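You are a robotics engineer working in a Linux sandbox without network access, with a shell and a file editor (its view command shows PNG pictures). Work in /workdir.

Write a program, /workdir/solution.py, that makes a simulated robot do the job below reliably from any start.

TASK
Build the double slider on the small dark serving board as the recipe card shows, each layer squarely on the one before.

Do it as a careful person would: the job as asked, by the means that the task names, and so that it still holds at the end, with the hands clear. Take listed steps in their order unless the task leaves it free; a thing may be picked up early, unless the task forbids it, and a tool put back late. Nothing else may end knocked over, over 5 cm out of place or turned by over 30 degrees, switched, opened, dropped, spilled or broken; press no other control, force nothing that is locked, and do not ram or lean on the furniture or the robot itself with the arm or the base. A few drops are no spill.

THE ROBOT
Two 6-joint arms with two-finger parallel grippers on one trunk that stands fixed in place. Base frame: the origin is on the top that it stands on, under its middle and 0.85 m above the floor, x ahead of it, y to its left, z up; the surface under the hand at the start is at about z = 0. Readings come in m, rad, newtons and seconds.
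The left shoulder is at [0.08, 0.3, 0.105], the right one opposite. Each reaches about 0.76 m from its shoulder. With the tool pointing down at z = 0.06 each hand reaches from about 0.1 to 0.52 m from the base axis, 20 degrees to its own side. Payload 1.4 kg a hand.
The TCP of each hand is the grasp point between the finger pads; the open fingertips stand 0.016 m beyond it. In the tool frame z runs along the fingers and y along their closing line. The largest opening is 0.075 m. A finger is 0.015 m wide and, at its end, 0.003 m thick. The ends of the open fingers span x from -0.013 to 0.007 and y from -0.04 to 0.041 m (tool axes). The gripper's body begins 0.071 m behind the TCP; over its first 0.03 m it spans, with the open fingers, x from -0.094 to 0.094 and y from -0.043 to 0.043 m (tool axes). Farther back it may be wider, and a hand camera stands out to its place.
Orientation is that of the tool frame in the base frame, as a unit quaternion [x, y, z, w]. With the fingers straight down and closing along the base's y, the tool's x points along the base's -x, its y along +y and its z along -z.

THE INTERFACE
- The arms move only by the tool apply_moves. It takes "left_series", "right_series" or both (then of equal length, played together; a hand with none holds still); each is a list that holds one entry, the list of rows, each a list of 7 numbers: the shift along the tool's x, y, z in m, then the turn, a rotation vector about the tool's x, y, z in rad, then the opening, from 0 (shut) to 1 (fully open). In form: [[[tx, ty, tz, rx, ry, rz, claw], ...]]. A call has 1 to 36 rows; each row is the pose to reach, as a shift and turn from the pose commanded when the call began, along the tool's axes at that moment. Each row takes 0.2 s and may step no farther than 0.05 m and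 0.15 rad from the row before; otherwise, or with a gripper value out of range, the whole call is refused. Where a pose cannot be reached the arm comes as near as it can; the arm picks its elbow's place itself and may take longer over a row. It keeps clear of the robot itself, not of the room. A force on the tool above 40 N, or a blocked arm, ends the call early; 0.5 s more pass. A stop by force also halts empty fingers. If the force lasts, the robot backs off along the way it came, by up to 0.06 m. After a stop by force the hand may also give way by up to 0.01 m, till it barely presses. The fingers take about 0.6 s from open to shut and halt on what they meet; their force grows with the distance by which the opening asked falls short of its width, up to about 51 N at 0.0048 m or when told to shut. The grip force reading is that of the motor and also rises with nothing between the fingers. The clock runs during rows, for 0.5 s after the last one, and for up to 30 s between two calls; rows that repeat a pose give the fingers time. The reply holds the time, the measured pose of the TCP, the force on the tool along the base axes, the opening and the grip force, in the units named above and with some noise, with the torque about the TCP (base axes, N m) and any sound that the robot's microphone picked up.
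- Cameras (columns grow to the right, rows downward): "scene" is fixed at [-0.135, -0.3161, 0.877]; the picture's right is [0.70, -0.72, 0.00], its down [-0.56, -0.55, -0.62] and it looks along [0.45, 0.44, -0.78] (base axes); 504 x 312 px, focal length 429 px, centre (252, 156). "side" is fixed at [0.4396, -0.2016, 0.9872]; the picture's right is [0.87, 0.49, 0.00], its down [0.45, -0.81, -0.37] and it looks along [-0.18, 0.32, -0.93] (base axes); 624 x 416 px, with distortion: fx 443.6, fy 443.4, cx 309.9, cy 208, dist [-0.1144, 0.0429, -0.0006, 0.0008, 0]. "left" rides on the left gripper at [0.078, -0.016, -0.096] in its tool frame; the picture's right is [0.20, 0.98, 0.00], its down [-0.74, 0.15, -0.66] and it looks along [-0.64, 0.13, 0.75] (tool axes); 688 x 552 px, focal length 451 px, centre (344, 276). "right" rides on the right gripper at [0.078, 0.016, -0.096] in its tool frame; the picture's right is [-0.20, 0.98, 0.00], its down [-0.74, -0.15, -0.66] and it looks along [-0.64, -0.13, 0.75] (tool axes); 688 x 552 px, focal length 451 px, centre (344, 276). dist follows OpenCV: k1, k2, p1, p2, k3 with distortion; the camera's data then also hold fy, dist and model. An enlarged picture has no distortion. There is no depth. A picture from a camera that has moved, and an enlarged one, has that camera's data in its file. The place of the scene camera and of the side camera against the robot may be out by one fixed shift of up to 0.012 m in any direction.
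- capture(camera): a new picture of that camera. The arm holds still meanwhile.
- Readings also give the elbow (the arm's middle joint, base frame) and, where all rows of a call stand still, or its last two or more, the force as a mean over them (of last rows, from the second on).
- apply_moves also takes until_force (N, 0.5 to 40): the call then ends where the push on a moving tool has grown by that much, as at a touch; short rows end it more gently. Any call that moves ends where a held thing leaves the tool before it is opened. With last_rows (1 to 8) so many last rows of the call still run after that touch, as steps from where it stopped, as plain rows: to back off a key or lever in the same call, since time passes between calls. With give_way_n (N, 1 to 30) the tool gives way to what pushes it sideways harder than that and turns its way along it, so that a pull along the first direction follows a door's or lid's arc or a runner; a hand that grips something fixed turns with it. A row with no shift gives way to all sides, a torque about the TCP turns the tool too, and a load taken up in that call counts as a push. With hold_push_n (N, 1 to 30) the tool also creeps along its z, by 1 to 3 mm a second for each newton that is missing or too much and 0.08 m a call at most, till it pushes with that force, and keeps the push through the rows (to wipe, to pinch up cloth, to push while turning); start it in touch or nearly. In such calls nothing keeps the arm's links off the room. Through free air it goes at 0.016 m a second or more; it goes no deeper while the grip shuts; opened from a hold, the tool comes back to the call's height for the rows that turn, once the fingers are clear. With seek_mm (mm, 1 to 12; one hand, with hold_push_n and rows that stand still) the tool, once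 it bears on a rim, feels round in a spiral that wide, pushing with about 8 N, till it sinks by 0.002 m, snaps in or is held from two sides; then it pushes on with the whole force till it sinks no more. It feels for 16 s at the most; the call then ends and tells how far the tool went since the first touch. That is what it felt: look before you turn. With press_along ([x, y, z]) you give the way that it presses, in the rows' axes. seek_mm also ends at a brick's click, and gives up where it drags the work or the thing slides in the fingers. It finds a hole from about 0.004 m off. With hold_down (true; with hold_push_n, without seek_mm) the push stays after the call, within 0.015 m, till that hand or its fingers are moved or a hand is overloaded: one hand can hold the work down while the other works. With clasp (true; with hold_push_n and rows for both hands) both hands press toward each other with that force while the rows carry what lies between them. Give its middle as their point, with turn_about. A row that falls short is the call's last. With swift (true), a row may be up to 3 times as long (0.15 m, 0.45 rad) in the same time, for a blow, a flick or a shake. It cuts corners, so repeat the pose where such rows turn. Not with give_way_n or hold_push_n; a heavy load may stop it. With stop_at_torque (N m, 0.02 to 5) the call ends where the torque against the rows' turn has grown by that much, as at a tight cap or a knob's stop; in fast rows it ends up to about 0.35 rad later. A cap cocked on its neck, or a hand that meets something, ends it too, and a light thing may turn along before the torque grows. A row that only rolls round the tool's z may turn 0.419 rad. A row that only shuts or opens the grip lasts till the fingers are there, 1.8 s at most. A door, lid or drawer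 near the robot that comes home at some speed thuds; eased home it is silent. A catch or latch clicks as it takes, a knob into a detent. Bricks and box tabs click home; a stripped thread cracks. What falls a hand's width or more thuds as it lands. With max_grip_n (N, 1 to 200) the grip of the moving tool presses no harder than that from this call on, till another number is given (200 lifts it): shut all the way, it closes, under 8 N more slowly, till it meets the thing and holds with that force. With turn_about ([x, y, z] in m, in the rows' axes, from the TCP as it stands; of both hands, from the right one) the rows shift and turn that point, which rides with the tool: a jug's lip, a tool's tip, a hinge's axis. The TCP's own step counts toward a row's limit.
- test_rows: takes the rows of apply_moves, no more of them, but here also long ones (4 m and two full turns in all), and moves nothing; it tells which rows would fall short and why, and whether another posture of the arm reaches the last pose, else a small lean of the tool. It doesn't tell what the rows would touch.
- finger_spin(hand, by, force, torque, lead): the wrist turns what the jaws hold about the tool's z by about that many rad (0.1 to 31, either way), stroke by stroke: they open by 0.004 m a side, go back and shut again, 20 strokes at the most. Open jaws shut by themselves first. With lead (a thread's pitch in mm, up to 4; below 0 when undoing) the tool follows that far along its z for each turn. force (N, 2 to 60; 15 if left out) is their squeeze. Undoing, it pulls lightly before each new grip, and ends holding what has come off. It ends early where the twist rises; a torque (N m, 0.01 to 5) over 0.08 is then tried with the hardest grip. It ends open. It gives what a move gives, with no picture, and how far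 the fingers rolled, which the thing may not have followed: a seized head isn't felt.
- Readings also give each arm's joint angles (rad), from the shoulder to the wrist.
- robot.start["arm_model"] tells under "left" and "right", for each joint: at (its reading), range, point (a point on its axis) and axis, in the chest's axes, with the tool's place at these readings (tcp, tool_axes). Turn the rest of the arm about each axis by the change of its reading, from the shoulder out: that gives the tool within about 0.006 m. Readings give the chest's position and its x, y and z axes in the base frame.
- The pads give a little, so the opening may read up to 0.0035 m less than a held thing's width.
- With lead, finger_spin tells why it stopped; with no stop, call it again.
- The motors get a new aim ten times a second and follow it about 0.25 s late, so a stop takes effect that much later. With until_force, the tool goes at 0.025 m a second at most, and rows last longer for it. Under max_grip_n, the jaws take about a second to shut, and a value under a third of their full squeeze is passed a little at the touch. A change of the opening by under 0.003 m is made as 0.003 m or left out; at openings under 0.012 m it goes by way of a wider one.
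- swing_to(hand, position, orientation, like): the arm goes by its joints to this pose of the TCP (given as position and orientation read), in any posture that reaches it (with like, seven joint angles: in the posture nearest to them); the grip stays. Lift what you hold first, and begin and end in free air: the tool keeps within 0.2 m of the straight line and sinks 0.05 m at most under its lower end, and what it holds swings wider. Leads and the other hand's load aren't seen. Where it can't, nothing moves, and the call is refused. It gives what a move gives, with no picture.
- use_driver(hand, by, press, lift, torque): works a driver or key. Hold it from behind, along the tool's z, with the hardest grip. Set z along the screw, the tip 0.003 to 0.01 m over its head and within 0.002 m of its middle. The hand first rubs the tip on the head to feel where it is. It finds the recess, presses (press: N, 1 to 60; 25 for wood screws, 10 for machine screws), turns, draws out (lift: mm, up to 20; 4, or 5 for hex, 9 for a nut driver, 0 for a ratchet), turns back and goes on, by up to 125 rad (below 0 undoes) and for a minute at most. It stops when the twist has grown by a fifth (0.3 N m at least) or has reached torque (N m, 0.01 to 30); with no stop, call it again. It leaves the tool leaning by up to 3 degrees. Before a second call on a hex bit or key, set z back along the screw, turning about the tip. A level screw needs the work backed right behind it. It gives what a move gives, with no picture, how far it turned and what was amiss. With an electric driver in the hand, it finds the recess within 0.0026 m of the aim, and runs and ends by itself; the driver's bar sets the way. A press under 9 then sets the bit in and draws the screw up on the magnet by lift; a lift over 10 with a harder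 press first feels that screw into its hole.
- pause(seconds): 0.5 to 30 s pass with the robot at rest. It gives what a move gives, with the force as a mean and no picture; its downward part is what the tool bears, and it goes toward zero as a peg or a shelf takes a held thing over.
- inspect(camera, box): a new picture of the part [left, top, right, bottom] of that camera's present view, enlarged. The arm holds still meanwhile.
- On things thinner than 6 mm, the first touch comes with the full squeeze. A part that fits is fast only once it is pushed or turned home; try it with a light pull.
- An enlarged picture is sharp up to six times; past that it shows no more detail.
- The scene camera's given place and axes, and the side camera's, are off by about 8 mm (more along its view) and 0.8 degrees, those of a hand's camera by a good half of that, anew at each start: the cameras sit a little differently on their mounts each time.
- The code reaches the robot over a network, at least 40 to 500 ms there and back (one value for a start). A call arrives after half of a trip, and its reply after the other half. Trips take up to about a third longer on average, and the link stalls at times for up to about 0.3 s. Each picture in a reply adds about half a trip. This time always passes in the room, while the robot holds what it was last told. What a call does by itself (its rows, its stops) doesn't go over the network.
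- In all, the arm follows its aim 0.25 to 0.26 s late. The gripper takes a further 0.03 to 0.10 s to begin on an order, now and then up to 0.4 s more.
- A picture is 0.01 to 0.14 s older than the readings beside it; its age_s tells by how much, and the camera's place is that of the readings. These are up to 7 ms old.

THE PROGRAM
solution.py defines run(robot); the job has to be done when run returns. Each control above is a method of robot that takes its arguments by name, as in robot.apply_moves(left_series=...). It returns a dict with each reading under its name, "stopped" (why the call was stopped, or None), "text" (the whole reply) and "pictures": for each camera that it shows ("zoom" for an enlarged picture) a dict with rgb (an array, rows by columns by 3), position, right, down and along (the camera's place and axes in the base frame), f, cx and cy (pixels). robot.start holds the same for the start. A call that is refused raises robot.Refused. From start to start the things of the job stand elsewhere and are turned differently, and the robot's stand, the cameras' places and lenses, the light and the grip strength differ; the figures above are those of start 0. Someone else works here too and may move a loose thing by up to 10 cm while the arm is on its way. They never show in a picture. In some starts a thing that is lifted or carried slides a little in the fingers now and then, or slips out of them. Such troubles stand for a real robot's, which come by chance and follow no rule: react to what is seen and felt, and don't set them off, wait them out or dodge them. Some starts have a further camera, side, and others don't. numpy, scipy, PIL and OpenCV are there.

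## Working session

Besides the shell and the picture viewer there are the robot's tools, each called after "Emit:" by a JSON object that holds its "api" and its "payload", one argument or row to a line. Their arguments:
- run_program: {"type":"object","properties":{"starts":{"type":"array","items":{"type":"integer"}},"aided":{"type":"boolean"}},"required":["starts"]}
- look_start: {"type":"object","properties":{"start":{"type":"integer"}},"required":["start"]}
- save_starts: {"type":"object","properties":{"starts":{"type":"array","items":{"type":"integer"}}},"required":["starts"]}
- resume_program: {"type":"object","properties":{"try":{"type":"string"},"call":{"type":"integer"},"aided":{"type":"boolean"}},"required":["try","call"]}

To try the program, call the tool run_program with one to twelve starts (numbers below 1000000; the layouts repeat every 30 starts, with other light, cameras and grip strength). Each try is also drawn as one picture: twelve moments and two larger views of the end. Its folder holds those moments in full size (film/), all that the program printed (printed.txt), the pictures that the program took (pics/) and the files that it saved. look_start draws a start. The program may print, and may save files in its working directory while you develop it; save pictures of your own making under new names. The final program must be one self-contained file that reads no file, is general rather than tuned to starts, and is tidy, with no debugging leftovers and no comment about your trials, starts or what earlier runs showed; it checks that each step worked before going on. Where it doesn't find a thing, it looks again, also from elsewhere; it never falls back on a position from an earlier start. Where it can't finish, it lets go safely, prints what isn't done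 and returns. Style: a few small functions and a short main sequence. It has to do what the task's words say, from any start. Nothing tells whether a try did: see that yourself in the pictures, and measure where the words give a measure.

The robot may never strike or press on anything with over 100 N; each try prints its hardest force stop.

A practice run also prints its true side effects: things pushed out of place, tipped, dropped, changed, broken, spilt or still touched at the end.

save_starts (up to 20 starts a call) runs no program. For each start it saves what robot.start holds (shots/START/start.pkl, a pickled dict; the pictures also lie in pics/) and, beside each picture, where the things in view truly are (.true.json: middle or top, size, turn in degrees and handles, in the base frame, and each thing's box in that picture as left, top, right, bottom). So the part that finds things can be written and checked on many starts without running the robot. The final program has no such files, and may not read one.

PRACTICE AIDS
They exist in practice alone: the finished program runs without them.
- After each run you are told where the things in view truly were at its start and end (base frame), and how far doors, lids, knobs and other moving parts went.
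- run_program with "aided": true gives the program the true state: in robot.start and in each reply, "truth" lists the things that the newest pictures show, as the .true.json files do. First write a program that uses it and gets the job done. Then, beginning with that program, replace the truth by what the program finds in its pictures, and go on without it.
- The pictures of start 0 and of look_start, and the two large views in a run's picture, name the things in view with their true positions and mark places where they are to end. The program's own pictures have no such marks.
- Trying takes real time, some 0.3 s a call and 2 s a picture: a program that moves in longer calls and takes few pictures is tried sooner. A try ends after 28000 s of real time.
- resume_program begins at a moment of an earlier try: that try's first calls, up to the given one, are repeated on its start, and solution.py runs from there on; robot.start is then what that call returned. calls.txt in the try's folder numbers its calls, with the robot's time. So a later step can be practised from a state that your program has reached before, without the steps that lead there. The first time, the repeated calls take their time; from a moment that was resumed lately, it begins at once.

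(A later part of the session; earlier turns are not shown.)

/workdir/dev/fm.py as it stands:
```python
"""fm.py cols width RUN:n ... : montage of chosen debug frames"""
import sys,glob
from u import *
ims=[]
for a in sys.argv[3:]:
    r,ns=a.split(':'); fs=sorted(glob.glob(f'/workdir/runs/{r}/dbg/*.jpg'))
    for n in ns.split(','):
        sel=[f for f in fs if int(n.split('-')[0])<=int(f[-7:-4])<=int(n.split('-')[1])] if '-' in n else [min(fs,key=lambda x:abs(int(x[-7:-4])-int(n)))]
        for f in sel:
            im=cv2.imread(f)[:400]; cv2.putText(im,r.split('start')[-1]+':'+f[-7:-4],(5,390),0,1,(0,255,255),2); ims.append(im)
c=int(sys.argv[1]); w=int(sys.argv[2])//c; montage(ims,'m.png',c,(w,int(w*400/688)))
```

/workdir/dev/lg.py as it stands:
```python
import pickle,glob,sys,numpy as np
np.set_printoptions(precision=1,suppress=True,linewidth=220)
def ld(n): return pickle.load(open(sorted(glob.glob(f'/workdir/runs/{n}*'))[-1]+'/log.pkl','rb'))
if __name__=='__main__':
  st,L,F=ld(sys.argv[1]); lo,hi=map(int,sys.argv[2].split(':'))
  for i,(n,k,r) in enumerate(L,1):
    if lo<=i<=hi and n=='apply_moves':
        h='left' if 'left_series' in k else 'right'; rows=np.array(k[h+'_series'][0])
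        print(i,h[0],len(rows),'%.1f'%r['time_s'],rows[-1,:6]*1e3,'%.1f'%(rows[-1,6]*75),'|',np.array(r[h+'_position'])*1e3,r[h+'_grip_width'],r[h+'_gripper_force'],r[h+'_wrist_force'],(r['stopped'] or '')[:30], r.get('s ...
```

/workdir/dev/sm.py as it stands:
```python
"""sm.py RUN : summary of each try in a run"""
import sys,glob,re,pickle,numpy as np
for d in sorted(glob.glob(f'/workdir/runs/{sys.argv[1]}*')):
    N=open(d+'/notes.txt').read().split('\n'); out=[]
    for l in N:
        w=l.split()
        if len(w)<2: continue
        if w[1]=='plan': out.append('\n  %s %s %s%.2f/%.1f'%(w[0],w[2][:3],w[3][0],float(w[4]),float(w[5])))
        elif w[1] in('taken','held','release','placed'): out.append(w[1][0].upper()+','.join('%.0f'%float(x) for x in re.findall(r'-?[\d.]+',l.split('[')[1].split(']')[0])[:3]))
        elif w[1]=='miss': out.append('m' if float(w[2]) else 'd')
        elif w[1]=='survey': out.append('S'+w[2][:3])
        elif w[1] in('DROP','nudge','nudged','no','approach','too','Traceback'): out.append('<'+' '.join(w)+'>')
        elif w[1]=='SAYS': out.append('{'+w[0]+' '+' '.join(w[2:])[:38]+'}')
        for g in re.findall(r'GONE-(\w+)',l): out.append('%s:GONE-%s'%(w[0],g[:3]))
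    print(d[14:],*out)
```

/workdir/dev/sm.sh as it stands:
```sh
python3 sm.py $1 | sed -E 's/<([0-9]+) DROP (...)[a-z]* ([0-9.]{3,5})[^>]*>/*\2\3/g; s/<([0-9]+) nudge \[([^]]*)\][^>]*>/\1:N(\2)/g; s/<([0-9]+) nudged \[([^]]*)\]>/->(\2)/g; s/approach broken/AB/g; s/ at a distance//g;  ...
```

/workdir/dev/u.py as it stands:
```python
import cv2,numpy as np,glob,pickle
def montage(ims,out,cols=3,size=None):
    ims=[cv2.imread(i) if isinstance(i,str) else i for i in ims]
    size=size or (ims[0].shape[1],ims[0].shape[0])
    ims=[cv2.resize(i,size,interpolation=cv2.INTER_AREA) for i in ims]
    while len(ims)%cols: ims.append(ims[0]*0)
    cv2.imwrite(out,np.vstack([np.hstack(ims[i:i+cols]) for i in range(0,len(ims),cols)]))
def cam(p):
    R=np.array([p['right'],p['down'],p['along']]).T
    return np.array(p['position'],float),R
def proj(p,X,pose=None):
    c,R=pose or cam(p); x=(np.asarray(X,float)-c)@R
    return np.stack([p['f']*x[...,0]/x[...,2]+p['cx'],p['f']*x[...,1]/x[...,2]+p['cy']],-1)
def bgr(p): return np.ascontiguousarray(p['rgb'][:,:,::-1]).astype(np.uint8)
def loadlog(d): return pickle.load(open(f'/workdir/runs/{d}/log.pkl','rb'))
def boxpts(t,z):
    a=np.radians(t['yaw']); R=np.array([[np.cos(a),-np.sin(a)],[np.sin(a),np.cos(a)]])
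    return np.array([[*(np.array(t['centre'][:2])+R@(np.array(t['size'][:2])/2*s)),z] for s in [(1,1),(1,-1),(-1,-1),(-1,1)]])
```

Emit:
{"api": "run_program", "payload": {
  "starts": [32,34,36,37,38,39]
}}

```text
start 32: the program ran to its end; ended at 409 s after 269 calls; force stops 0; side effects: none; picture: runs/035_start32/film.png
truly, at the start (base frame, m): slider heel middle [0.418, -0.369, 0.012]; lettuce leaf middle [0.2, -0.036, 0.013], its own corners [[0.165, -0.034, 0.013], [0.199, -0.071, 0.013], [0.233, -0.038, 0.013], [0.201, -0.002, 0.013]], 100% lying open; tomato slice middle [0.133, -0.096, 0.017]; slider patty middle [0.479, -0.421, 0.011]; slider patty middle [0.537, -0.351, 0.01]; cheddar slice middle [0.187, -0.156, 0.013], its own corners [[0.15, -0.154, 0.013], [0.185, -0.193, 0.013], [0.225, -0.157, 0.013], [0.189, -0.118, 0.013]], 100% lying open; cheddar slice middle [0.254, -0.095, 0.013], its own corners [[0.216, -0.096, 0.013], [0.255, -0.132, 0.013], [0.291, -0.094, 0.013], [0.253, -0.057, 0.013]], 100% lying open; slider crown middle [0.479, -0.301, 0.015]; serving board middle [0.334, -0.26, 0.01], turned -45.0 degrees; bun tray middle [0.478, -0.361, 0.006], turned -42.0 degrees; recipe card middle [0.58, -0.063, 0.133], turned -53.0 degrees; garnish tray middle [0.193, -0.096, 0.006], turned -48.0 degrees
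truly, at the end (base frame, m): slider heel middle [0.334, -0.258, 0.027]; lettuce leaf middle [0.332, -0.257, 0.036], its own corners [[0.355, -0.231, 0.036], [0.305, -0.235, 0.035], [0.31, -0.283, 0.035], [0.358, -0.279, 0.036]], 100% lying open; tomato slice middle [0.333, -0.259, 0.041]; slider patty middle [0.337, -0.257, 0.068]; slider patty middle [0.331, -0.256, 0.052]; cheddar slice middle [0.334, -0.259, 0.075], its own corners [[0.359, -0.231, 0.075], [0.306, -0.235, 0.074], [0.31, -0.288, 0.075], [0.363, -0.284, 0.074]], 100% lying open; cheddar slice middle [0.337, -0.258, 0.059], its own corners [[0.315, -0.289, 0.059], [0.367, -0.279, 0.058], [0.358, -0.227, 0.059], [0.305, -0.237, 0.059]], 100% lying open; slider crown middle [0.333, -0.257, 0.087]; serving board middle [0.334, -0.26, 0.01], turned -45.0 degrees; bun tray middle [0.478, -0.361, 0.006], turned -42.0 degrees; garnish tray middle [0.194, -0.095, 0.006], turned -48.0 degrees; recipe card middle [0.58, -0.063, 0.133], turned -53.0 degrees

start 34: the program ran to its end; ended at 418 s after 252 calls; force stops 0; side effects: none; picture: runs/035_start34/film.png
truly, at the start (base frame, m): slider heel middle [0.287, -0.218, 0.012]; lettuce leaf middle [0.319, 0.177, 0.013], its own corners [[0.296, 0.204, 0.013], [0.293, 0.154, 0.013], [0.34, 0.151, 0.013], [0.344, 0.199, 0.013]], 100% lying open; tomato slice middle [0.229, 0.184, 0.017]; slider patty middle [0.286, -0.298, 0.011]; slider patty middle [0.377, -0.297, 0.01]; cheddar slice middle [0.223, 0.104, 0.013], its own corners [[0.199, 0.132, 0.013], [0.195, 0.079, 0.013], [0.248, 0.075, 0.013], [0.252, 0.128, 0.013]], 100% lying open; cheddar slice middle [0.313, 0.097, 0.013], its own corners [[0.287, 0.124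, 0.013], [0.286, 0.071, 0.013], [0.34, 0.07, 0.013], [0.34, 0.124, 0.013]], 100% lying open; slider crown middle [0.377, -0.221, 0.015]; serving board middle [0.303, -0.07, 0.01], turned -90.0 degrees; bun tray middle [0.331, -0.258, 0.006], turned -92.0 degrees; garnish tray middle [0.271, 0.14, 0.006], turned -94.0 degrees; recipe card middle [0.572, -0.108, 0.133], turned -82.0 degrees
truly, at the end (base frame, m): slider heel middle [0.303, -0.07, 0.027]; lettuce leaf middle [0.301, -0.068, 0.036], its own corners [[0.267, -0.061, 0.035], [0.296, -0.103, 0.036], [0.334, -0.075, 0.036], [0.307, -0.035, 0.036]], 100% lying open; tomato slice middle [0.302, -0.069, 0.041]; slider patty middle [0.304, -0.07, 0.053]; slider patty middle [0.303, -0.069, 0.068]; cheddar slice middle [0.303, -0.069, 0.06], its own corners [[0.266, -0.063, 0.059], [0.297, -0.106, 0.059], [0.34, -0.076, 0.06], [0.31, -0.032, 0.059]], 100% lying open; cheddar slice middle [0.303, -0.069, 0.075], its own corners [[0.266, -0.062, 0.074], [0.296, -0.105, 0.075], [0.34, -0.076, 0.075], [0.31, -0.032, 0.075]], 100% lying open; slider crown middle [0.303, -0.069, 0.087]; serving board middle [0.303, -0.07, 0.01], turned -90.0 degrees; bun tray middle [0.331, -0.258, 0.006], turned -92.0 degrees; garnish tray middle [0.276, 0.141, 0.006], turned -94.0 degrees; recipe card middle [0.572, -0.108, 0.133], turned -82.0 degrees

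start 36: the program ran to its end; ended at 470 s after 278 calls; force stops 0; side effects: none; picture: runs/035_start36/film.png
truly, at the start (base frame, m): slider heel middle [0.174, -0.169, 0.012]; lettuce leaf middle [0.255, 0.215, 0.013], its own corners [[0.231, 0.24, 0.013], [0.231, 0.189, 0.013], [0.279, 0.191, 0.013], [0.279, 0.239, 0.013]], 100% lying open; tomato slice middle [0.165, 0.214, 0.017]; slider patty middle [0.183, -0.249, 0.011]; slider patty middle [0.274, -0.235, 0.01]; cheddar slice middle [0.166, 0.134, 0.013], its own corners [[0.139, 0.16, 0.013], [0.14, 0.107, 0.013], [0.193, 0.107, 0.013], [0.192, 0.161, 0.013]], 100% lying open; cheddar slice middle [0.256, 0.135, 0.013], its own corners [[0.228, 0.159, 0.013], [0.232, 0.106, 0.013], [0.285, 0.11, 0.013], [0.281, 0.164, 0.013]], 100% lying open; slider crown middle [0.264, -0.16, 0.015]; serving board middle [0.164, -0.015, 0.01], turned -177.0 degrees; bun tray middle [0.223, -0.203, 0.006], turned -84.0 degrees; garnish tray middle [0.211, 0.174, 0.006], turned -90.0 degrees; recipe card middle [0.548, 0.002, 0.133], turned -72.0 degrees
truly, at the end (base frame, m): slider heel middle [0.164, -0.016, 0.027]; lettuce leaf middle [0.164, -0.014, 0.036], its own corners [[0.133, 0.001, 0.036], [0.15, -0.046, 0.036], [0.194, -0.03, 0.035], [0.178, 0.016, 0.035]], 100% lying open; tomato slice middle [0.165, -0.017, 0.041]; slider patty middle [0.165, -0.016, 0.068]; slider patty middle [0.166, -0.013, 0.052]; cheddar slice middle [0.164, -0.017, 0.075], its own corners [[0.13, 0.0, 0.073], [0.147, -0.05, 0.075], [0.198, -0.033, 0.074], [0.18, 0.017, 0.075]], 100% lying open; cheddar slice middle [0.164, -0.019, 0.06], its own corners [[0.131, -0.002, 0.058], [0.147,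 -0.052, 0.059], [0.198, -0.037, 0.058], [0.181, 0.014, 0.06]], 100% lying open; slider crown middle [0.164, -0.014, 0.087]; serving board middle [0.164, -0.015, 0.01], turned -177.0 degrees; bun tray middle [0.223, -0.203, 0.006], turned -84.0 degrees; garnish tray middle [0.212, 0.174, 0.006], turned -89.0 degrees; recipe card middle [0.548, 0.002, 0.133], turned -72.0 degrees

start 37: the program ran to its end; ended at 474 s after 273 calls; force stops 0; side effects: none; picture: runs/035_start37/film.png
truly, at the start (base frame, m): slider heel middle [0.278, -0.222, 0.012]; lettuce leaf middle [0.317, 0.185, 0.013], its own corners [[0.292, 0.21, 0.013], [0.294, 0.159, 0.013], [0.342, 0.161, 0.013], [0.34, 0.21, 0.013]], 100% lying open; tomato slice middle [0.228, 0.182, 0.017]; slider patty middle [0.277, -0.303, 0.011]; slider patty middle [0.369, -0.301, 0.01]; cheddar slice middle [0.23, 0.102, 0.013], its own corners [[0.202, 0.128, 0.013], [0.204, 0.075, 0.013], [0.257, 0.076, 0.013], [0.256, 0.13, 0.013]], 100% lying open; cheddar slice middle [0.32, 0.105, 0.013], its own corners [[0.291, 0.129, 0.013], [0.296, 0.076, 0.013], [0.349, 0.081, 0.013], [0.344, 0.134, 0.013]], 100% lying open; slider crown middle [0.369, -0.225, 0.015]; serving board middle [0.274, -0.064, 0.01], turned 104.0 degrees; bun tray middle [0.322, -0.263, 0.006], turned -92.0 degrees; garnish tray middle [0.274, 0.144, 0.006], turned -88.0 degrees; recipe card middle [0.653, -0.033, 0.133], turned -90.0 degrees
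truly, at the end (base frame, m): slider heel middle [0.182, -0.06, 0.027]; lettuce leaf middle [0.184, -0.053, 0.035], its own corners [[0.153, -0.038, 0.035], [0.17, -0.085, 0.036], [0.215, -0.068, 0.035], [0.198, -0.023, 0.033]], 100% lying open; tomato slice middle [0.182, -0.059, 0.041]; slider patty middle [0.184, -0.059, 0.052]; slider patty middle [0.183, -0.06, 0.067]; cheddar slice middle [0.182, -0.062, 0.06], its own corners [[0.147, -0.047, 0.059], [0.168, -0.096, 0.058], [0.217, -0.076, 0.059], [0.196, -0.027, 0.059]], 100% lying open; cheddar slice middle [0.183, -0.059, 0.075], its own corners [[0.149, -0.043, 0.073], [0.166, -0.092, 0.076], [0.217, -0.076, 0.074], [0.199, -0.025, 0.074]], 100% lying open; slider crown middle [0.184, -0.058, 0.087]; serving board middle [0.181, -0.058, 0.01], turned 104.0 degrees; bun tray middle [0.322, -0.263, 0.006], turned -92.0 degrees; garnish tray middle [0.274, 0.143, 0.006], turned -88.0 degrees

start 38: the program ran to its end; ended at 563 s after 279 calls; force stops 0; side effects: none; picture: runs/035_start38/film.png
truly, at the start (base frame, m): slider heel middle [0.268, -0.206, 0.012]; lettuce leaf middle [0.279, 0.188, 0.013], its own corners [[0.253, 0.213, 0.013], [0.256, 0.162, 0.013], [0.304, 0.166, 0.013], [0.301, 0.214, 0.013]], 100% lying open; tomato slice middle [0.189, 0.184, 0.017]; slider patty middle [0.264, -0.286, 0.011]; slider patty middle [0.356, -0.288, 0.01]; cheddar slice middle [0.193, 0.104, 0.013], its own corners [[0.166, 0.129, 0.013], [0.168, 0.076, 0.013], [0.221, 0.079, 0.013], [0.219, 0.132, 0.013]], 100% lying open; cheddar slice middle [0.283, 0.109, 0.013], its own corners [[0.254, 0.132, 0.013], [0.26, 0.079, 0.013], [0.313, 0.085, 0.013], [0.307, 0.139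, 0.013]], 100% lying open; slider crown middle [0.358, -0.212, 0.015]; serving board middle [0.338, -0.054, 0.01], turned -3.0 degrees; bun tray middle [0.311, -0.248, 0.006], turned -93.0 degrees; garnish tray middle [0.236, 0.146, 0.006], turned -87.0 degrees; recipe card middle [0.574, 0.014, 0.133], turned -104.0 degrees
truly, at the end (base frame, m): slider heel middle [0.338, -0.054, 0.027]; lettuce leaf middle [0.334, -0.054, 0.036], its own corners [[0.299, -0.05, 0.035], [0.331, -0.088, 0.036], [0.367, -0.057, 0.036], [0.337, -0.02, 0.036]], 100% lying open; tomato slice middle [0.337, -0.054, 0.041]; slider patty middle [0.339, -0.055, 0.052]; slider patty middle [0.34, -0.05, 0.067]; cheddar slice middle [0.34, -0.055, 0.075], its own corners [[0.303, -0.052, 0.075], [0.337, -0.093, 0.073], [0.378, -0.059, 0.074], [0.343, -0.018, 0.074]], 100% lying open; cheddar slice middle [0.34, -0.055, 0.06], its own corners [[0.303, -0.052, 0.06], [0.337, -0.092, 0.059], [0.378, -0.058, 0.059], [0.343, -0.017, 0.058]], 100% lying open; slider crown middle [0.336, -0.054, 0.087]; serving board middle [0.338, -0.054, 0.01], turned -3.0 degrees; bun tray middle [0.311, -0.248, 0.006], turned -93.0 degrees; garnish tray middle [0.239, 0.146, 0.006], turned -87.0 degrees; recipe card middle [0.574, 0.014, 0.133], turned -104.0 degrees

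start 39: the program ran to its end; ended at 602 s after 374 calls; force stops 0; side effects: none; picture: runs/035_start39/film.png
truly, at the start (base frame, m): slider heel middle [0.26, -0.115, 0.012]; lettuce leaf middle [0.238, 0.129, 0.013], its own corners [[0.217, 0.157, 0.013], [0.211, 0.107, 0.013], [0.258, 0.102, 0.013], [0.265, 0.15, 0.013]], 100% lying open; tomato slice middle [0.149, 0.141, 0.017]; slider patty middle [0.264, -0.195, 0.011]; slider patty middle [0.355, -0.187, 0.01]; cheddar slice middle [0.139, 0.061, 0.013], its own corners [[0.116, 0.091, 0.013], [0.109, 0.038, 0.013], [0.162, 0.031, 0.013], [0.168, 0.084, 0.013]], 100% lying open; cheddar slice middle [0.228, 0.05, 0.013], its own corners [[0.203, 0.078, 0.013], [0.2, 0.025, 0.013], [0.253, 0.021, 0.013], [0.256, 0.075, 0.013]], 100% lying open; slider crown middle [0.35, -0.112, 0.015]; serving board middle [0.377, 0.026, 0.01], turned 3.0 degrees; bun tray middle [0.307, -0.152, 0.006], turned -88.0 degrees; garnish tray middle [0.188, 0.095, 0.006], turned -97.0 degrees; recipe card middle [0.604, 0.055, 0.133], turned -91.0 degrees
truly, at the end (base frame, m): slider heel middle [0.436, 0.026, 0.027]; lettuce leaf middle [0.437, 0.026, 0.035], its own corners [[0.403, 0.018, 0.036], [0.446, -0.008, 0.035], [0.47, 0.032, 0.035], [0.429, 0.058, 0.035]], 100% lying open; tomato slice middle [0.434, 0.027, 0.041]; slider patty middle [0.441, 0.027, 0.052]; slider patty middle [0.436, 0.032, 0.067]; cheddar slice middle [0.436, 0.028, 0.074], its own corners [[0.4, 0.019, 0.075], [0.445, -0.009, 0.074], [0.473, 0.037, 0.073], [0.427, 0.064, 0.073]], 100% lying open; cheddar slice middle [0.437, 0.026, 0.059], its own corners [[0.401, 0.018, 0.059], [0.445, -0.01, 0.06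], [0.474, 0.035, 0.058], [0.429, 0.063, 0.058]], 100% lying open; slider crown middle [0.435, 0.028, 0.087]; serving board middle [0.43, 0.029, 0.01], turned 4.0 degrees; bun tray middle [0.307, -0.152, 0.006], turned -88.0 degrees; garnish tray middle [0.189, 0.095, 0.006], turned -97.0 degrees; recipe card middle [0.604, 0.055, 0.133], turned -91.0 degrees
```

```bash
cd /workdir/dev; sh sm.sh 035_start37; sh sm.sh 035_start39; sh sm.sh 035 | grep -c GONE; sh sm.sh 035_start3[2468] | grep "GONE\|AB\|N(\|{\|<"
```

```text
035_start37 Shee Sboa 
  9 hee r0.00/0.2 m d T0,0,-4 H-1,-0,-4 24:GONE-boa <24 AB> Sboa m m d R-2,-0,-4 P1,-2,20 Slet 
  43 let l0.15/-1.1 m m d T1,0,-0 H1,0,0 m m d R1,0,0 P5,3,35 71:N(2.6 5.1) m m d ->(2.9 4.7) 85:N(2.9 4.7) m m d ->(2.6 5.3) 
  99 tom l0.00/0.6 m d T0,-0,-2 H-0,-0,-2 m d R0,-0,-2 P0,-2,38 
  124 pat r0.00/-0.0 m d T1,-0,-3 H-0,-0,-2 m d R-1,-0,-1 P1,-2,46 
  147 che l0.15/-0.7 m d {left} T-3,-0,-0 H-3,0,0 m d R-3,0,0 P0,-4,59 
  175 pat r0.00/-0.0 m d T1,0,-2 H-1,-0,-2 m m m d R-2,0,0 P1,-4,61 
  210 che l0.15/-0.8 m d T0,0,0 H0,-0,-0 m m d R0,-0,-0 P2,-3,74 
  238 cro r0.00/0.4 m m d T-3,-0,-3 H-2,-0,-3 m m d R-2,-0,-1 P4,0,76
035_start39 Shee Sboa 
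  11 hee r0.05/0.0 m d T0,-0,-3 H-2,-0,-3 28:GONE-boa <28 AB> Sboa Sboa Sboa Sboa Sboa Sboa Sboa Sboa Sboa Sboa Sboa Sboa Sboa m m m m d d R-1,-0,-4 P4,-4,20 
  83 let l0.15/-1.0 m d T1,-0,-0 H1,-0,0 m d d R1,0,0 P8,-5,35 120:N( 4.4 -1.9) <127 AB 0.016> 127:N( 5.2 -2.2) <133 AB 0.016> 
  133 tom l0.15/0.8 m d T2,0,-0 H1,0,-1 m d R1,0,0 P4,-1,37 
  161 pat r0.25/0.1 m d T-0,-0,-4 H-4,0,-5 m m m m d d R-4,0,-3 P11,-1,46 
  202 pat l0.20/0.0 m m m d d 
  226 che l0.15/-0.7 m d T-1,0,-0 H-1,-0,0 m m d R-1,0,0 P6,-4,58 
  261 pat r0.25/0.2 m m d T-1,-0,-6 H-3,0,-6 m m m m d d R-5,1,-2 P4,1,62 
  308 che l0.15/-0.5 m d T0,0,0 H0,0,0 m d d R0,0,0 P6,-2,73 
  342 cro r0.35/0.1 m m d T0,-0,-4 H-1,-0,-5 m m d R-0,-1,-5 P7,-0,75
3
  33 let r0.15/1.2 m d T0,-0,-0 H0,0,0 m d R0,-0,0 P4,-0,35 63:N( 2.8 -4.7) m d ->(-0.8 0.4) 
  9 hee r0.00/0.2 m 19:GONE-pat d T-2,0,-4 H-4,-0,-4 m m d d R-4,-0,-3 P-0,0,20 Slet 
  74 tom l0.00/0.9 {75 left hand out of reach, approached as } {76 left hand out of reach, approached as } m d T-2,-0,-2 H-2,0,-2 m m m d R-1,0,-2 P1,-2,38 
  172 pat r0.00/-0.9 {174 right hand out of reach, approached as} m m d T-3,0,-3 H-5,0,-4 m m m m d R-4,0,-2 P2,-2,61 
  199 che l0.15/-0.6 m m d {left} T1,0,0 H1,0,0 m m d d R1,-0,0 P2,-1,74 
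```

View /workdir/runs/035_start39/film.png

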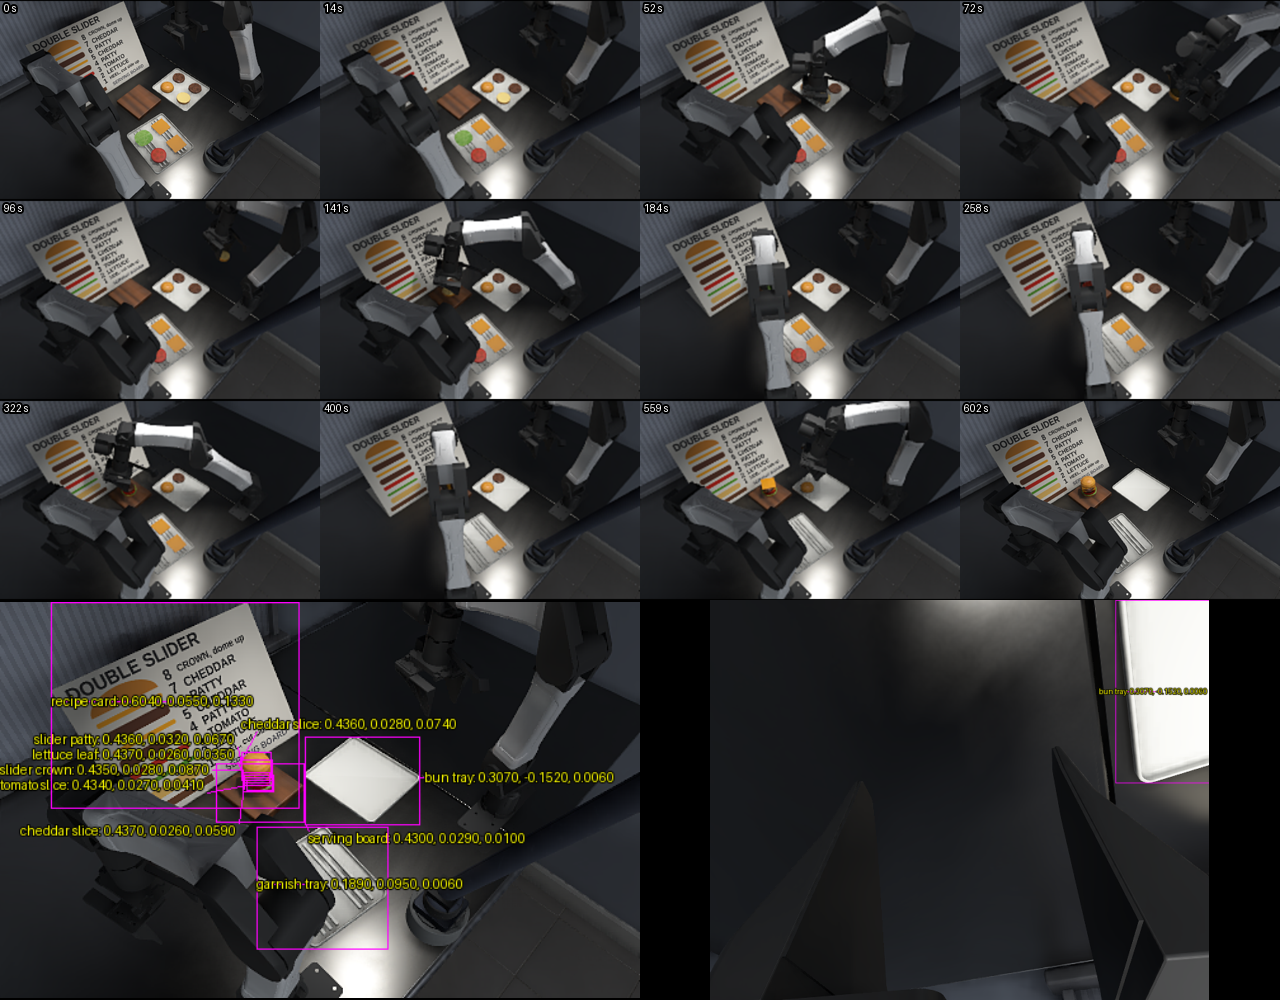

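```bash
cd /workdir/dev; awk '$1>=26 && $1<=62' ../runs/035_start39/notes.txt | grep -v fill | cut -c1-140; awk '$1>=120 && $1<=133' ../runs/035_start39/notes.txt | grep -v fill | cut -c1-140; awk '$1>=202 && $1<=226' ../runs/035_start39/notes.txt | grep "miss\|arr\|SAYS" | cut -c1-140;  python3 fm.py 4 1600 035_start39:28,30,34,36,58,60,124,127 035_start37:80,85,94,99
```

```text
26   look r hee 1.00/0.73 cro 1.00/0.24 boa 0.62/0.28 pat 1.00/1.00 pat 0.93/0.77 che 1.00/0.14 tra 0.88/0.42 tra 1.00/0.09
26 held [-2.2 -0.  -2.8  1.5] 0.0511
28     try board 0.40313956 [444.  34.   0.] 0.94 0.94/0.38
28   look r hee 1.00/0.74 cro 0.88/0.34 che 1.00/0.09 GONE-board 0.25/0.77
28 approach broken at a distance
28 survey board [386.6  31.4   0. ]
30     try cheddar 0.45499563 [154.  66.  12.] 1.00 1.00/0.36
30     try cheddar 0.4275321 [350.  -6.  12.] 0.50 0.50/0.52
30   look r hee 1.00/0.74 cro 0.97/1.00 pat 1.00/0.30 pat 0.93/1.00 che 0.87/1.00 let 0.75/1.00 tra 0.90/0.49 tra 1.00/0.46
32 survey board [434.  24.   0.]
34     try cheddar 0.36078364 [374. -20.  12.] 0.46 0.46/0.48
34   look r hee 0.98/0.74 cro 0.80/1.00 pat 1.00/0.33 pat 0.93/1.00 che 0.95/1.00 let 0.82/0.80 tra 0.96/0.45 tra 1.00/0.34
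34 survey board [308.7 324.9  64.1]
36     try board 0.45472512 [390.   6.   0.] 0.00 0.00/0.00
36     try cheddar 0.902282 [144.  68.  12.] 1.00 1.00/1.00
36     try tomato 0.7094641 [156. 140.  12.] 0.89 0.89/0.75
36   look r hee 1.00/0.74 cro 0.84/0.60 tra 0.72/0.29 tra 0.94/0.67 che 1.00/1.00 tom 0.89/0.75
36 survey board [290.2 202.5  64.1]
38     try board 0.4604591 [394.  -2.   0.] 0.00 0.00/0.00
38   look r hee 1.00/0.72 cro 0.82/0.93 tom 0.88/1.00 che 0.59/0.55 che 0.97/1.00 tra 0.63/0.29 tra 0.94/0.65
38 survey board [215.3 104.1  64.1]
40     try board 0.45210454 [386.   6.   0.] 0.00 0.00/0.00
40   look r hee 1.00/0.72 cro 0.92/0.56 tom 1.00/0.54 che 0.76/1.00 tra 0.69/0.30 tra 0.82/0.62
40 survey board [126.8  59.   64.1]
42   look r hee 1.00/0.72 che 1.00/0.42 tra 0.83/0.23 tra 0.74/0.35
42 survey board [477.8 341.8  64.1]
44     try board 0.36632448 [380.  10.   0.] 0.00 0.00/0.00
44   look r hee 1.00/0.72 cro 0.89/1.00 tom 0.89/1.00 pat 0.96/0.35 pat 1.00/0.47 che 0.81/1.00 let 0.68/0.85 che 0.97/1.00 tra 0.97/0.38 tr
44 survey board [446.7 136.3  64.1]
46   look r hee 1.00/0.72 cro 0.97/1.00 tom 0.94/0.46 pat 1.00/0.42 pat 0.86/1.00 che 0.92/1.00 let 0.70/1.00 che 0.97/0.60 tra 0.87/0.38 tr
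46 survey board [321.  -29.1  64.1]
48   look r hee 1.00/0.72 cro 0.84/0.58 tom 1.00/0.23 pat 1.00/0.76 pat 0.92/1.00 che 0.89/1.00 let 0.77/1.00 che 1.00/0.47 tra 0.93/0.59 tr
48 survey board [ 172.2 -104.8   64.1]
50   look r hee 1.00/0.72 cro 1.00/0.37 pat 0.92/1.00 pat 1.00/0.78 che 0.95/0.59 tra 0.66/0.39 tra 0.95/0.49
50 survey board [ 308.7 -325.1   64.1]
52   look r hee 1.00/0.72 pat 1.00/0.40 pat 0.91/0.98 tra 1.00/0.23
52 survey board [ 290.2 -202.7   64.1]
54   look r hee 1.00/0.73 pat 0.91/0.72 tra 0.81/0.59
54 survey board [ 215.3 -104.3   64.1]
56     try board 0.41308033 [402.  26.   0.] 0.90 0.90/0.61
56   look r hee 1.00/0.74 tom 1.00/0.29 pat 0.90/1.00 pat 0.92/1.00 che 0.88/0.81 tra 1.00/0.22 tra 0.85/0.59 boa 0.90/0.61
58   look r hee 1.00/0.74 boa 0.99/0.73
62   look r hee 1.00/0.74 boa 0.56/0.53
62   miss 0.012 [ 1.3  2.5 -0.5]
120   look l let 1.00/1.00 boa 0.99/0.70 tra 0.78/0.11
120 placed [   8.1   -5.3   35.2 -628. ]
120 nudge [ 4.4 -1.9] [4.7 1. ]
123   look l let 0.94/0.93 boa 1.00/0.41
127   look l let 1.00/0.53
127 approach broken 0.016
127 nudge [ 5.2 -2.2] [5.5 1.2]
130   look l let 0.95/0.93 boa 1.00/0.43
133   look l let 1.00/0.52
133 approach broken 0.016
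133 stacked 1
133 plan tomato left 0.15 0.8378 0.04064
210   miss 0.01863 [-0.1  1.9  0.1]
214   miss 0.01863 [-0.4 -0.8 -3.7]
218   miss 0.01863 [ 0.3 -0.9 -2.5]
222   miss 0 [-0.4 -0.8 -3.8]
226   miss 0 [ 1.3 -0.7  3.5]
226 arrived [ 0.7 -1.3  3.5]
```

View /workdir/dev/m.png

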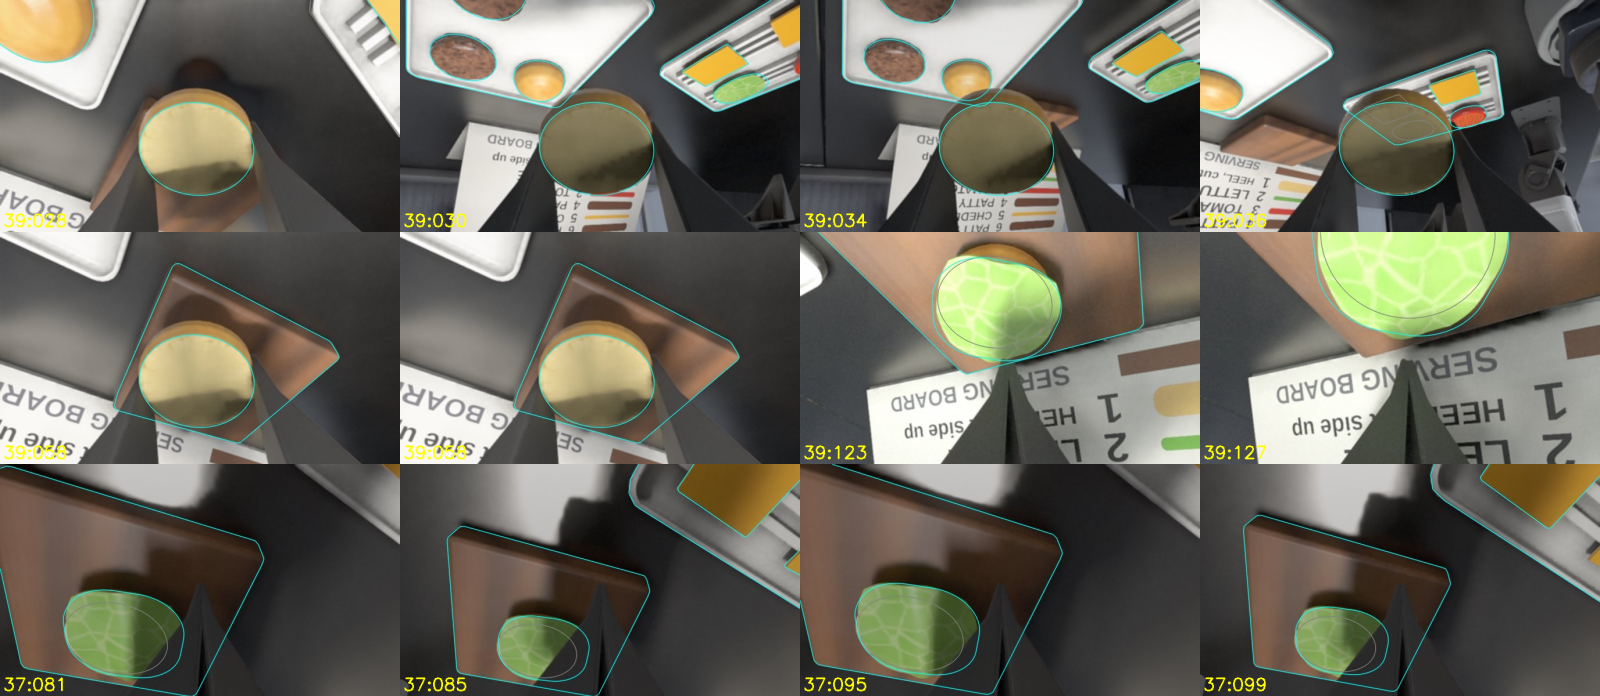

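```bash
cd /workdir/dev; python3 lg.py 035_start37 78:98 | cut -c1-150; awk '$1>=71 && $1<=99' ../runs/035_start37/notes.txt | grep "miss\|arr\|SAYS\|nud" | cut -c1-140; python3 - <<'E'
from lg import *
st,L,F=ld('035_start37')
for n,side,(tcp,ax),ths in F:
    if 68<=n<=99:
        d={nm:p for nm,p,y,c in ths}; tip=tcp+ax@[-.001,0,.016]
        print(n,'tip',(tip-d['heel']*[1,1,0])*1e3,'let',(d['lettuce']-d['heel']*[1,1,0])*1e3,'heel',d['heel']*1e3,'yaw',np.arctan2(-ax[0,1],ax[1,1]).round(2))
E
python3 lg.py 035_start39 211:225 | cut -c1-150
```

```text
79 l 6 149.1 [ 1.7  0.9 22.3  1.   8.7 -1.6] 0.0 | [210.9   3.3  47.5] 0.0 19.5 [0.1, -0.1, 2.1]  
80 l 4 150.6 [  0.4   4.    0.2 -19.7   3.   16.7] 0.0 | [211.5   3.8  46.6] 0.0 19.2 [-0.6, 0.6, 1.6]  
82 l 8 153.2 [-13.6 -13.9  -6.7  16.   -6.6 -13.2] 0.0 | [205.2  -8.5  46.6] 0.0 19.2 [-3.9, 8.9, -1.3]  
83 l 5 154.9 [  6.6  11.8  -5.2 -20.7 -26.3   4.8] 0.0 | [207.1  -2.9  43.7] 0.0 19.3 [2.6, -8.3, 0.6]  
84 l 11 157.8 [ 42.5  -2.  -26.2   1.4   6.    0.7] 0.0 | [193.5  35.   74.1] 0.0 18.9 [2.7, -7.6, 1.3]  
86 l 4 159.6 [  0.2  10.   -3.   -0.6 -16.1  -9.5] 0.0 | [203.1  38.8  77. ] 0.0 18.5 [3.4, -7.8, 1.4]  
87 l 3 160.9 [0. 0. 0. 0. 0. 0.] 0.0 | [203.2  38.8  77.1] 0.0 19.3 [3.6, -7.2, 1.6]  
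89 l 7 163.3 [-42.7  -3.8  18.4   2.4  30.6  -6.3] 0.0 | [216.9   1.3  62.4] 0.0 19.0 [-3.7, 7.8, -2.1]  
91 l 4 165.1 [ 8.2 -5.3  6.9 20.9 31.1  3.6] 0.0 | [214.9   1.7  61.2] 0.0 18.6 [1.3, -0.1, 2.5]  
93 l 6 167.4 [ -6.    1.1  15.8  -2.6 -21.3   2.1] 0.0 | [214.4   0.3  46.6] 0.0 18.7 [0.5, 0.9, 2.0]  
94 l 4 168.8 [  0.7   3.    0.1 -17.9   3.2  -0. ] 0.0 | [214.7   1.1  45.7] 0.0 19.4 [0.5, 1.4, 3.5]  
96 l 8 171.5 [-12.4 -13.7  -6.9  14.7  -6.4  -4.7] 0.0 | [207.3 -10.7  46.5] 0.0 19.4 [-3.4, 9.3, -2.1]  
97 l 5 173.2 [  5.8  12.3  -6.3 -19.5 -30.5   4.9] 0.0 | [211.1  -6.2  43.8] 0.0 18.9 [3.4, -8.0, 0.1]  
98 l 11 176.0 [ 41.3  -0.8 -26.2   0.9   1.7  -1.4] 0.0 | [196.2  30.7  74.5] 0.0 18.8 [2.1, -6.8, 1.3]  
71 nudge [2.6 5.1] [-3.9  4.2]
76   miss 0.016 [-0.1  2.8 -0.4]
78   miss 0.016 [-0.6  0.3 -0.3]
81   miss 0 [-1.2  0.1  0.6]
81 arrived [-0.3  1.2  0.6]
85 nudged [2.9 4.7]
85 nudge [2.9 4.7] [-3.4  4.3]
90   miss 0.016 [0.6 2.4 0.2]
92   miss 0.016 [-0.2  1.1 -1. ]
95   miss 0 [-0.6  0.6 -0.3]
95 arrived [ 0.4  0.8 -0.3]
99 nudged [2.6 5.3]
68 tip [-0.4  1.6 41.7] let [ 0.   0.4 41.7] heel [185.1 -58.3  19.6] yaw -1.24
71 tip [-12.8  38.2  55.7] let [ 2.6  5.1 35. ] heel [184.9 -57.9  19.5] yaw -1.24
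74 tip [11.4 84.6 59.9] let [ 2.7  5.  35. ] heel [185.1 -56.9  19.5] yaw -1.22
76 tip [27.2 48.8 44.8] let [ 2.9  5.1 34.9] heel [184.8 -57.2  19.5] yaw -1.22
78 tip [24.7 48.5 44.9] let [ 3.   5.2 34.9] heel [184.4 -57.1  19.5] yaw -1.23
81 tip [24.4 48.9 29.8] let [ 3.   5.1 34.9] heel [184.6 -57.3  19.5] yaw -1.23
85 tip [ 4.2 79.5 56.9] let [ 2.9  4.7 35.1] heel [185.1 -57.1  19.5] yaw -1.23
88 tip [14.3 83.3 60. ] let [ 2.7  4.8 35.1] heel [185.1 -57.   19.5] yaw -1.22
90 tip [30.1 45.6 45.4] let [ 2.7  5.  35.1] heel [184.6 -56.9  19.5] yaw -1.22
92 tip [28.6 46.  44.2] let [ 2.7  5.  35.1] heel [184.4 -56.9  19.5] yaw -1.22
95 tip [28.1 46.3 28.9] let [ 2.8  5.1 35.1] heel [184.4 -57.2  19.5] yaw -1.22
99 tip [ 7.3 75.  57.3] let [ 2.6  5.3 35.1] heel [184.8 -57.   19.5] yaw -1.22
211 l 4 349.6 [-0.  -1.2  0.   0.5  1.1  0.1] 70.6 | [439.5  24.6  85.1] 0.0707 0.0 [-9.6, 7.3, -4.3]  
212 l 4 351.1 [ -1.8  -0.2  -8.    0.2 -29.7  -0.6] 70.6 | [438.2  24.1  81. ] 0.0707 0.0 [9.4, -5.8, 2.2]  
213 l 4 352.5 [ -2.8   0.1  -8.9   0.  -10.   -0.6] 70.6 | [437.9  24.   81.8] 0.0707 0.0 [-0.5, 2.3, -3.7]  
215 l 4 354.4 [-0.7  9.7 -1.4 -4.5 -0.9  2.6] 70.6 | [440.   25.8  84.5] 0.0707 0.0 [-2.8, 1.0, -3.1]  
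216 l 4 355.9 [-0.3 -8.4 -0.5  4.4 -0.8 18.3] 70.6 | [439.3  23.4  88.8] 0.0707 0.1 [-2.6, 3.8, -4.4]  
217 l 4 357.3 [  2.9  -0.7   8.8  -2.4   9.9 -21. ] 70.6 | [438.7  23.2  83.1] 0.0707 0.2 [9.8, -6.5, 3.6]  
219 l 6 359.6 [  4.5   7.   17.4  -3.7  -0.  -15.1] 70.6 | [440.3  25.1  65.1] 0.0707 0.1 [9.9, -7.7, 2.6]  
220 l 4 361.1 [-0.1 -6.6 -0.5  3.8 -2.1 34.7] 70.6 | [438.1  23.6  63.3] 0.0707 0.0 [10.8, -7.5, 1.8]  
221 l 4 362.6 [-0.1  0.2 -0.5 -1.1 -1.2 -0. ] 70.6 | [438.1  23.6  63.3] 0.0707 0.0 [7.5, -5.2, 1.0]  
223 l 4 364.4 [ 0.1  0.2  0.4 -1.1  1.   0. ] 70.6 | [438.1  23.7  63.5] 0.0707 0.1 [9.3, -5.3, 1.4]  
224 l 4 365.9 [ -4.5   6.5 -10.4  -3.8 -14.3 -34.7] 70.6 | [440.1  25.7  65.7] 0.0707 0.1 [-1.4, 0.7, -4.4]  
225 l 4 367.4 [-0.1 -7.  -0.5  3.8 -1.2 13.9] 70.6 | [439.5  22.8  70.5] 0.0707 0.0 [-1.4, 2.2, -5.0]  
```

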